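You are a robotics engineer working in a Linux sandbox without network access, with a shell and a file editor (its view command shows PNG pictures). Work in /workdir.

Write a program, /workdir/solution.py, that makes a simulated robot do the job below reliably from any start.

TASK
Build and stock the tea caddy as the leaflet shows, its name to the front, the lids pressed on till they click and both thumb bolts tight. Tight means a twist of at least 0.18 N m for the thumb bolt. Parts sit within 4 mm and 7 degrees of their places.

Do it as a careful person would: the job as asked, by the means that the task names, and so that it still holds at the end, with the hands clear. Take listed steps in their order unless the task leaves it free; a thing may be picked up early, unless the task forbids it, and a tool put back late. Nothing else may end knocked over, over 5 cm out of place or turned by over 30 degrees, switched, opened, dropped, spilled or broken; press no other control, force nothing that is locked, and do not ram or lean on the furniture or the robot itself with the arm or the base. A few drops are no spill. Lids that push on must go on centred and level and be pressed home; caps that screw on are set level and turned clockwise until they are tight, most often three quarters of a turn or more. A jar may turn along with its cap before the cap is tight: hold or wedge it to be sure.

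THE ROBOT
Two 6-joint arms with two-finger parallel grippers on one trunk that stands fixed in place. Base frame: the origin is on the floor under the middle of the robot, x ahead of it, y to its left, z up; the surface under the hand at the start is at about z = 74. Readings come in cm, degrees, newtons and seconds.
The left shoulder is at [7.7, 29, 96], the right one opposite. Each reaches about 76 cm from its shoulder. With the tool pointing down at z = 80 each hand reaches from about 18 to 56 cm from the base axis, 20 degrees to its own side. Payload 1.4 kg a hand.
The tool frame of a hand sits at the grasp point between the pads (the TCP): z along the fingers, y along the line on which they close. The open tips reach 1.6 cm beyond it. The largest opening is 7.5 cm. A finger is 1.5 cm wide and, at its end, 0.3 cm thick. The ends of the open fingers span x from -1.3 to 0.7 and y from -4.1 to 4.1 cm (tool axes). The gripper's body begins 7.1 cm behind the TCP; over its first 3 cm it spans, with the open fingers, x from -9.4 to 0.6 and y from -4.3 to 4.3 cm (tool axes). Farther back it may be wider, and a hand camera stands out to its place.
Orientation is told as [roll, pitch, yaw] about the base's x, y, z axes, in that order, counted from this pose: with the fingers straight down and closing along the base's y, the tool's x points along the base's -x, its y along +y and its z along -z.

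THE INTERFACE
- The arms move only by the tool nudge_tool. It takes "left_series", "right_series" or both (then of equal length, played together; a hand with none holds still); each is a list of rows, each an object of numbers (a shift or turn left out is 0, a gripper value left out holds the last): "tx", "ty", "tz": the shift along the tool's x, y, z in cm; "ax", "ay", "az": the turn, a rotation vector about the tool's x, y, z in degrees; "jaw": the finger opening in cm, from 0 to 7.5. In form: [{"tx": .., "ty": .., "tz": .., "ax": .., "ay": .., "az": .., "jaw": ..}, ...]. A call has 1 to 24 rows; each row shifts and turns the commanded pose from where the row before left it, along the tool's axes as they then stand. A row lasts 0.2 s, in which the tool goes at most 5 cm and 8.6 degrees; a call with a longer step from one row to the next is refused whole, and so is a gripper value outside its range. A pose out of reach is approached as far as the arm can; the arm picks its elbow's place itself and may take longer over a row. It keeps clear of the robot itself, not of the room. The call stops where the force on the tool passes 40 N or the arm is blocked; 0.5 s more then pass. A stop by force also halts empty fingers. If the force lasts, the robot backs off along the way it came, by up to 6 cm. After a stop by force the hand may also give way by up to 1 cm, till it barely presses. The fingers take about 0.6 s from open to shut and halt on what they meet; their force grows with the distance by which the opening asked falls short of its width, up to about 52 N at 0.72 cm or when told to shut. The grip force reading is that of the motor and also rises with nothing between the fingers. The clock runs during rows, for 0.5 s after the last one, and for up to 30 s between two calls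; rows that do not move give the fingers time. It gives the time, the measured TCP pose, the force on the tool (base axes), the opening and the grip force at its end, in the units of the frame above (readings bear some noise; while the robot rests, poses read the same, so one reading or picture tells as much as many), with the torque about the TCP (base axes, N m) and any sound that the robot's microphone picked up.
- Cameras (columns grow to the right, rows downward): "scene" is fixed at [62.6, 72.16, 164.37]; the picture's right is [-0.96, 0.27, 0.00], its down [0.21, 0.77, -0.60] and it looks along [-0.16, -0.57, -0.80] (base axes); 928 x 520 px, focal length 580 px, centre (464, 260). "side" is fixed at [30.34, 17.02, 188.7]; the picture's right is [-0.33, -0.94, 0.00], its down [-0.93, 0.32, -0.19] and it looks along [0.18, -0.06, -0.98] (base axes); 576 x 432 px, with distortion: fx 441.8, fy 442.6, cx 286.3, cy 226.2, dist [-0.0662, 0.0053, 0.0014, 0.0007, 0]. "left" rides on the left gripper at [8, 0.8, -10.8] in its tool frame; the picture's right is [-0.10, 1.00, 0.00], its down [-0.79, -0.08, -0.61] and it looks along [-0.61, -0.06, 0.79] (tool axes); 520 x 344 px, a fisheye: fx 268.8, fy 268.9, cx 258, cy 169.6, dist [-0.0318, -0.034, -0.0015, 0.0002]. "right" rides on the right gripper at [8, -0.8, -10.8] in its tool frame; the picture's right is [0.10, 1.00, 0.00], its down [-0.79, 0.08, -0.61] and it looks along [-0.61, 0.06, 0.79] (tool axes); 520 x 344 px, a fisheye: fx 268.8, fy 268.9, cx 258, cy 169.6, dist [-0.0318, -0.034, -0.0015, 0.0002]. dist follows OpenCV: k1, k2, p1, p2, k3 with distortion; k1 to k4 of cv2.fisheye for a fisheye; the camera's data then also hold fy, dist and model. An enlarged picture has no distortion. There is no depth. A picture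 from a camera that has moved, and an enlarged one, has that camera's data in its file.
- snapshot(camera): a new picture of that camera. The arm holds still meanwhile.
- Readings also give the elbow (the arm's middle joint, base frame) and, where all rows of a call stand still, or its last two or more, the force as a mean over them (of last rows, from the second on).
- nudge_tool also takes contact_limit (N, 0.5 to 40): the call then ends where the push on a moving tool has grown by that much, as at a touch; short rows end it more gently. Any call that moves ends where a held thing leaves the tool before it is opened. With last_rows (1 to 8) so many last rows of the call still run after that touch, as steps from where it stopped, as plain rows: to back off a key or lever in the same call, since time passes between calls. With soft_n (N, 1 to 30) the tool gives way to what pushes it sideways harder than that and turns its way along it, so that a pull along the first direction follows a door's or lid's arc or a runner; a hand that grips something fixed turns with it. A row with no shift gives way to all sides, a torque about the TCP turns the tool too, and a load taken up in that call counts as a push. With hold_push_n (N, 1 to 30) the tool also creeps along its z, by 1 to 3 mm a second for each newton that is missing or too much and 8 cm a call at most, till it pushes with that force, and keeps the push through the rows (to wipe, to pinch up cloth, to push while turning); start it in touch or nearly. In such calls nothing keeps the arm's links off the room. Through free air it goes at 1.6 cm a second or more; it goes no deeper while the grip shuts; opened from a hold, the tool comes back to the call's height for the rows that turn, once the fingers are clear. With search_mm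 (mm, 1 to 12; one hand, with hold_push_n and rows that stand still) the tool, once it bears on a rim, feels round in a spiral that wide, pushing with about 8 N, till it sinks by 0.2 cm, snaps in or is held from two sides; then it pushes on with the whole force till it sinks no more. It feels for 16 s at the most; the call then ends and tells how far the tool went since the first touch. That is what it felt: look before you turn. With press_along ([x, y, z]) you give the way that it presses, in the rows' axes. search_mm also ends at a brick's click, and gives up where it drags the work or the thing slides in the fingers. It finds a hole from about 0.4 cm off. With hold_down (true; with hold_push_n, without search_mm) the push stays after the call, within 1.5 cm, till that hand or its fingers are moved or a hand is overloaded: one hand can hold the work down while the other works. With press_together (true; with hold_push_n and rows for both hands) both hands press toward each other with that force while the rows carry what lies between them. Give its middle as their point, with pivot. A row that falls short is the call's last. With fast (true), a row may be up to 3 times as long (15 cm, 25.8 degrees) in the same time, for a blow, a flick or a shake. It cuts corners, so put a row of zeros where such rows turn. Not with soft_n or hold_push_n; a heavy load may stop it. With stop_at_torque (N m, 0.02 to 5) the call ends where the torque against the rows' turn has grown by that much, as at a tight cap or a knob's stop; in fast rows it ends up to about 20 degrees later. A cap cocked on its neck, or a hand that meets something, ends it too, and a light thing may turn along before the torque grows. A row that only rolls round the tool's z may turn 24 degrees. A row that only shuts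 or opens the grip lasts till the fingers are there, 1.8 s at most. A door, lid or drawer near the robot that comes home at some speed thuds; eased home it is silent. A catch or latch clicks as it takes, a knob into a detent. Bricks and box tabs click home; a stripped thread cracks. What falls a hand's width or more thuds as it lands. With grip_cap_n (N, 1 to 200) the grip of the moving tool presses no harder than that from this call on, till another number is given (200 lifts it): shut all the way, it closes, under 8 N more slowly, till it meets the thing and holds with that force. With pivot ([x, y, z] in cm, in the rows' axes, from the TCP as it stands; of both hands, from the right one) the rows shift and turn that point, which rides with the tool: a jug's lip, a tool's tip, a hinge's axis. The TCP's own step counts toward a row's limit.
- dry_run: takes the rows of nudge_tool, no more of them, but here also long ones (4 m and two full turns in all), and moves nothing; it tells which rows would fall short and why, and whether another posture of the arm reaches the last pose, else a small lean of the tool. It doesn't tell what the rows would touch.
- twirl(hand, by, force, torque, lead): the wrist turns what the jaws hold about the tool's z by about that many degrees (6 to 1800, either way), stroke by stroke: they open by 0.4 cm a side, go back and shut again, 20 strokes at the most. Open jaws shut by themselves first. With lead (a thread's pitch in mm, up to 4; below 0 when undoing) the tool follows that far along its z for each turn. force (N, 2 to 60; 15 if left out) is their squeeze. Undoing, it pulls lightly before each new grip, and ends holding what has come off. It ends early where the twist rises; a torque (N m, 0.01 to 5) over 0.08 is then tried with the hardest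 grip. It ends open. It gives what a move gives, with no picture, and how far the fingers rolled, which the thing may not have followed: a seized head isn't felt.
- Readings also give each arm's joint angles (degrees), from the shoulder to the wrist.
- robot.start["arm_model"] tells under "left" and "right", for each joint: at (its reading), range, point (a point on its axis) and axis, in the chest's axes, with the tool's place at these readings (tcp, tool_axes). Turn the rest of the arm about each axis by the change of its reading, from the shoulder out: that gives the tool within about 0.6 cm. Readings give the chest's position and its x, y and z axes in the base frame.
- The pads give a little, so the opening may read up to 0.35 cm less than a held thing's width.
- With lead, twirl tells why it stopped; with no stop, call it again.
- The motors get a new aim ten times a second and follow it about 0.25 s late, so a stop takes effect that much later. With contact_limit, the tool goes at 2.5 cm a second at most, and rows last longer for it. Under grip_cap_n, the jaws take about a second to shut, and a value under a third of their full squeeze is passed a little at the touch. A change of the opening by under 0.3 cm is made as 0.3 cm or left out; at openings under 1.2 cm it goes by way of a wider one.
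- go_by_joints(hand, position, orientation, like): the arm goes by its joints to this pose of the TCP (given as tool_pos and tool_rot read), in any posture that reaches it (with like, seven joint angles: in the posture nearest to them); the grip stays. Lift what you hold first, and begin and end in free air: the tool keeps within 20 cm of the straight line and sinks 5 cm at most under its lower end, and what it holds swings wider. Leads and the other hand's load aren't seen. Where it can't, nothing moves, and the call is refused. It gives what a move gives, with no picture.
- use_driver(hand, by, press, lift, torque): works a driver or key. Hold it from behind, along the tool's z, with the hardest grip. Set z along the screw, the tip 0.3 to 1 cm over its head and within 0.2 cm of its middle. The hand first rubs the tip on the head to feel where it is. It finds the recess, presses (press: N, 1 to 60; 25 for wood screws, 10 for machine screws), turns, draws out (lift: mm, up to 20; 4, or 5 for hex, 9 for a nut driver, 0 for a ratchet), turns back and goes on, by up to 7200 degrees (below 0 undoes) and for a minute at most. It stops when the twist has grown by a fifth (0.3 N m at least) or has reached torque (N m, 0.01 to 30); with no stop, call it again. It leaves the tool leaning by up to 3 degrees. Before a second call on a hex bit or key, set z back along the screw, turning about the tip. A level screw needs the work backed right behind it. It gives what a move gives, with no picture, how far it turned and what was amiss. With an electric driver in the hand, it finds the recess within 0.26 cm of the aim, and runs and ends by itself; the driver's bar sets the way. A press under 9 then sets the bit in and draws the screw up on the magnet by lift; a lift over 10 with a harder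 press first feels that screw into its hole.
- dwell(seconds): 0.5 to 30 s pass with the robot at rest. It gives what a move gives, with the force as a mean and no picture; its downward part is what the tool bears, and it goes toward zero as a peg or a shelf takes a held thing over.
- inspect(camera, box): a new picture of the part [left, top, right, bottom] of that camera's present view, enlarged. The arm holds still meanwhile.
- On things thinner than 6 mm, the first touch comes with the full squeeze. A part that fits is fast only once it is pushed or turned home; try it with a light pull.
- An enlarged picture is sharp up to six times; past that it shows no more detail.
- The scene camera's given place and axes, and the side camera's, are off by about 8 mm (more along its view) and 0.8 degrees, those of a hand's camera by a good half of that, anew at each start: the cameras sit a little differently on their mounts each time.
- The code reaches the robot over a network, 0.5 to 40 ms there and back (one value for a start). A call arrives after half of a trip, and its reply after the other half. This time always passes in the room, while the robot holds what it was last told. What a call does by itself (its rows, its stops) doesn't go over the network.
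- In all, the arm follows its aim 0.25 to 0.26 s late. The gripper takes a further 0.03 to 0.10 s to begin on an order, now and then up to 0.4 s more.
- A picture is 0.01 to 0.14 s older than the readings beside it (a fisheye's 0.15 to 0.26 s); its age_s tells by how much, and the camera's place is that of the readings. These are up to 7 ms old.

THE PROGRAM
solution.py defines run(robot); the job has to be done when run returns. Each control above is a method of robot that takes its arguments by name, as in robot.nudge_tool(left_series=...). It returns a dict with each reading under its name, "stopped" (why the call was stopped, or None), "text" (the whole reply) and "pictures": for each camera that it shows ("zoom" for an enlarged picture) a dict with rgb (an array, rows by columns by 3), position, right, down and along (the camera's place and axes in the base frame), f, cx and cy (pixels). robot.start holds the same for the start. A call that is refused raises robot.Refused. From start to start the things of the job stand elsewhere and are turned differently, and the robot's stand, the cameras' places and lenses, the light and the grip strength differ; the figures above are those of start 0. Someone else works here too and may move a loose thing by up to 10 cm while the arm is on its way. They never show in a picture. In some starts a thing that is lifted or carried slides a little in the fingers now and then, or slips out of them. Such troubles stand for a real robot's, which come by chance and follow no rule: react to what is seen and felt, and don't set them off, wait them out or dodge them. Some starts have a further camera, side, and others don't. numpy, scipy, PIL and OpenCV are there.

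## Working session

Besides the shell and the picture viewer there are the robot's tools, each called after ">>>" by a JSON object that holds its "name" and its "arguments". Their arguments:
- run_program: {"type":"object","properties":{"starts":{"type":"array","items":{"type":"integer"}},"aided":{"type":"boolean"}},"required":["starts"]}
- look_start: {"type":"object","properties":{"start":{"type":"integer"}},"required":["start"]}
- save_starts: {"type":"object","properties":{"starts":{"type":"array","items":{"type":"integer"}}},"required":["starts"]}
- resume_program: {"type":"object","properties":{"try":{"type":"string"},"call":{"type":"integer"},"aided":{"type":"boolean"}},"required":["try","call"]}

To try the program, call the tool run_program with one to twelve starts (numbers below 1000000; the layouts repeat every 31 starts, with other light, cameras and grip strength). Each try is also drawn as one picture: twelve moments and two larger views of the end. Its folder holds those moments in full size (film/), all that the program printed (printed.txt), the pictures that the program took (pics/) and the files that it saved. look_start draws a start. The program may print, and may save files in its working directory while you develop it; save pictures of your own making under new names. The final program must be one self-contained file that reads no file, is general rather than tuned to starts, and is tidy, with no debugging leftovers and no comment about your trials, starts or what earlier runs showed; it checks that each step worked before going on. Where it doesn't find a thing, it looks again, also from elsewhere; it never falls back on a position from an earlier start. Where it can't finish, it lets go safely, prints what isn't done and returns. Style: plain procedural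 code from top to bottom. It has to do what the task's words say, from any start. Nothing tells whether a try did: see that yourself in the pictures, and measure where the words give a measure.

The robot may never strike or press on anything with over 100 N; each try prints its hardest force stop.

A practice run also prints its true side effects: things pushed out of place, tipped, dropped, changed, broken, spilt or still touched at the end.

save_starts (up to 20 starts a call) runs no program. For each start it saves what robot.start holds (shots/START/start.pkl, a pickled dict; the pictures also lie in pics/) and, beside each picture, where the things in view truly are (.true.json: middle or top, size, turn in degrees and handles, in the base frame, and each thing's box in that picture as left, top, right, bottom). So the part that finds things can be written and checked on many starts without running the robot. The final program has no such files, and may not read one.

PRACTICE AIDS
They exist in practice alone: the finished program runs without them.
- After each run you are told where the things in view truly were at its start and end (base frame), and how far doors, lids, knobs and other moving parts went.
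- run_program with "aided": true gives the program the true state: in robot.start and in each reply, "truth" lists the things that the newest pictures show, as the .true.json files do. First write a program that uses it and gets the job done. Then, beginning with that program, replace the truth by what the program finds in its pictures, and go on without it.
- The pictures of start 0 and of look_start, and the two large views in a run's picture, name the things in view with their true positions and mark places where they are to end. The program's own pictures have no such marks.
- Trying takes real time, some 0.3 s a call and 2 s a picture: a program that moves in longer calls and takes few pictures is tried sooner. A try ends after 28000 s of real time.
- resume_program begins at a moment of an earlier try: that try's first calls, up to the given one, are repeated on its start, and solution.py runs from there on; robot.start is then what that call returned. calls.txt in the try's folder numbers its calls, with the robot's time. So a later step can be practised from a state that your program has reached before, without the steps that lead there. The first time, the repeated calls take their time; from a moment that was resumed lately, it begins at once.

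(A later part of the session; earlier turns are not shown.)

View /workdir/tmp/lids.png

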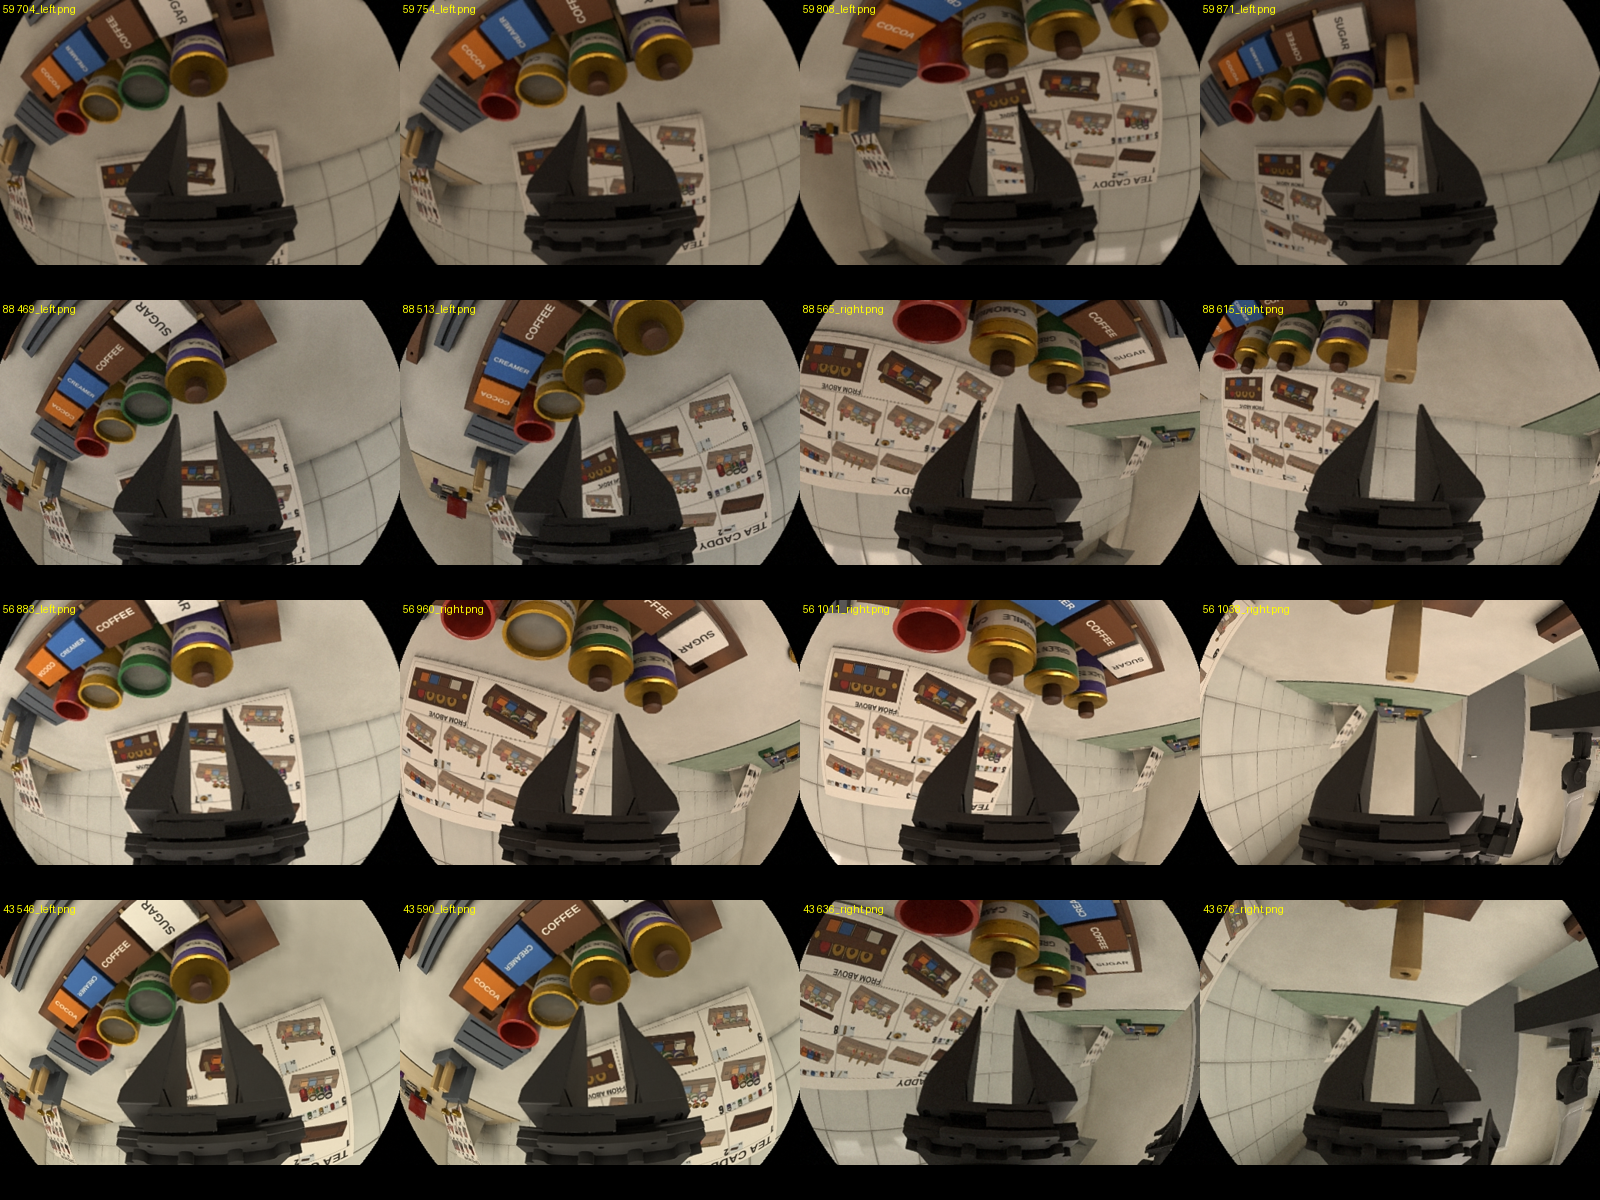

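View /workdir/runs/054_start59/film.png

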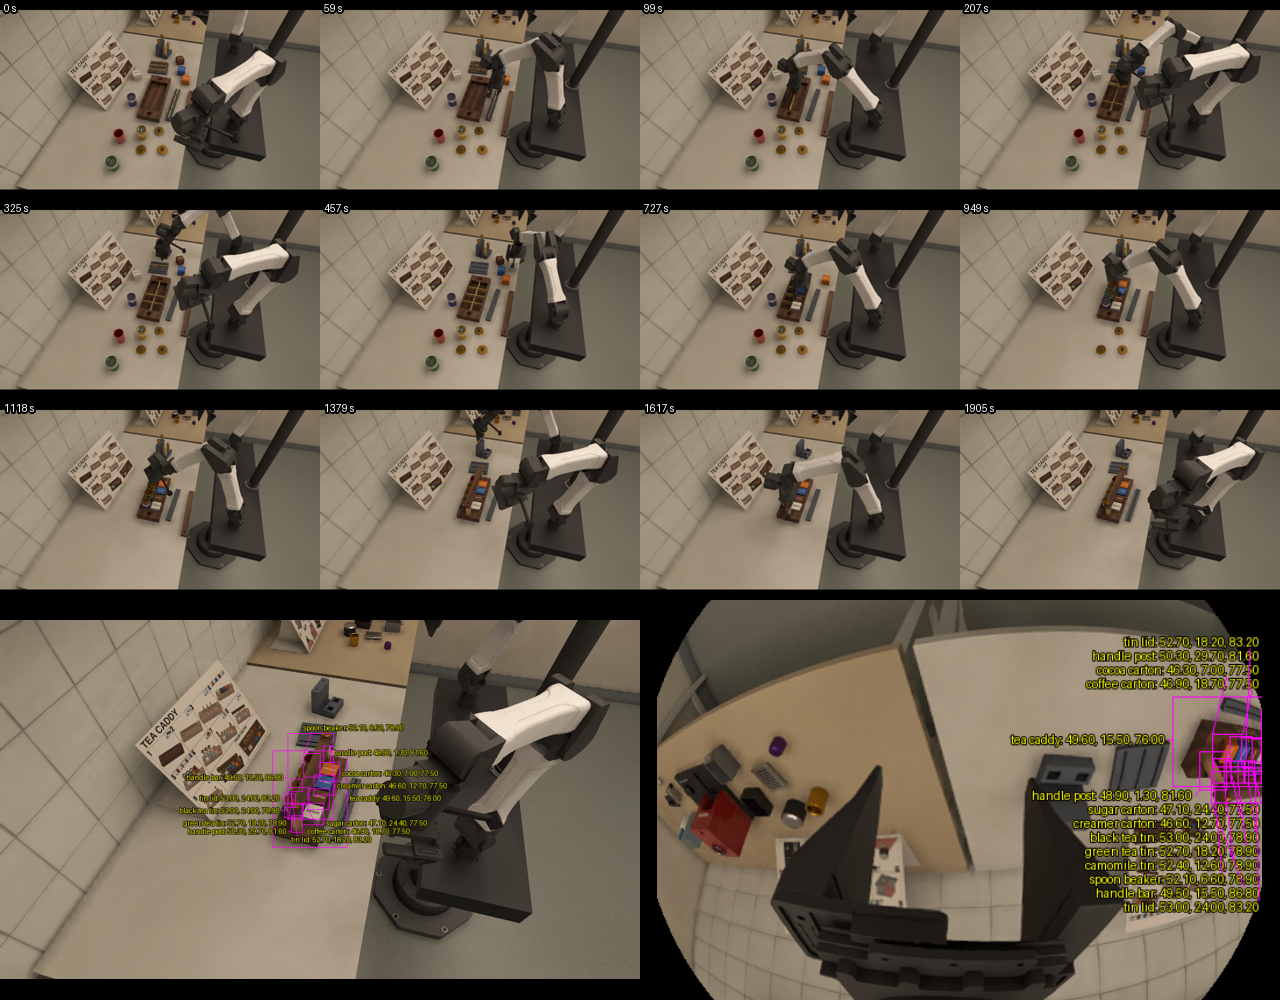

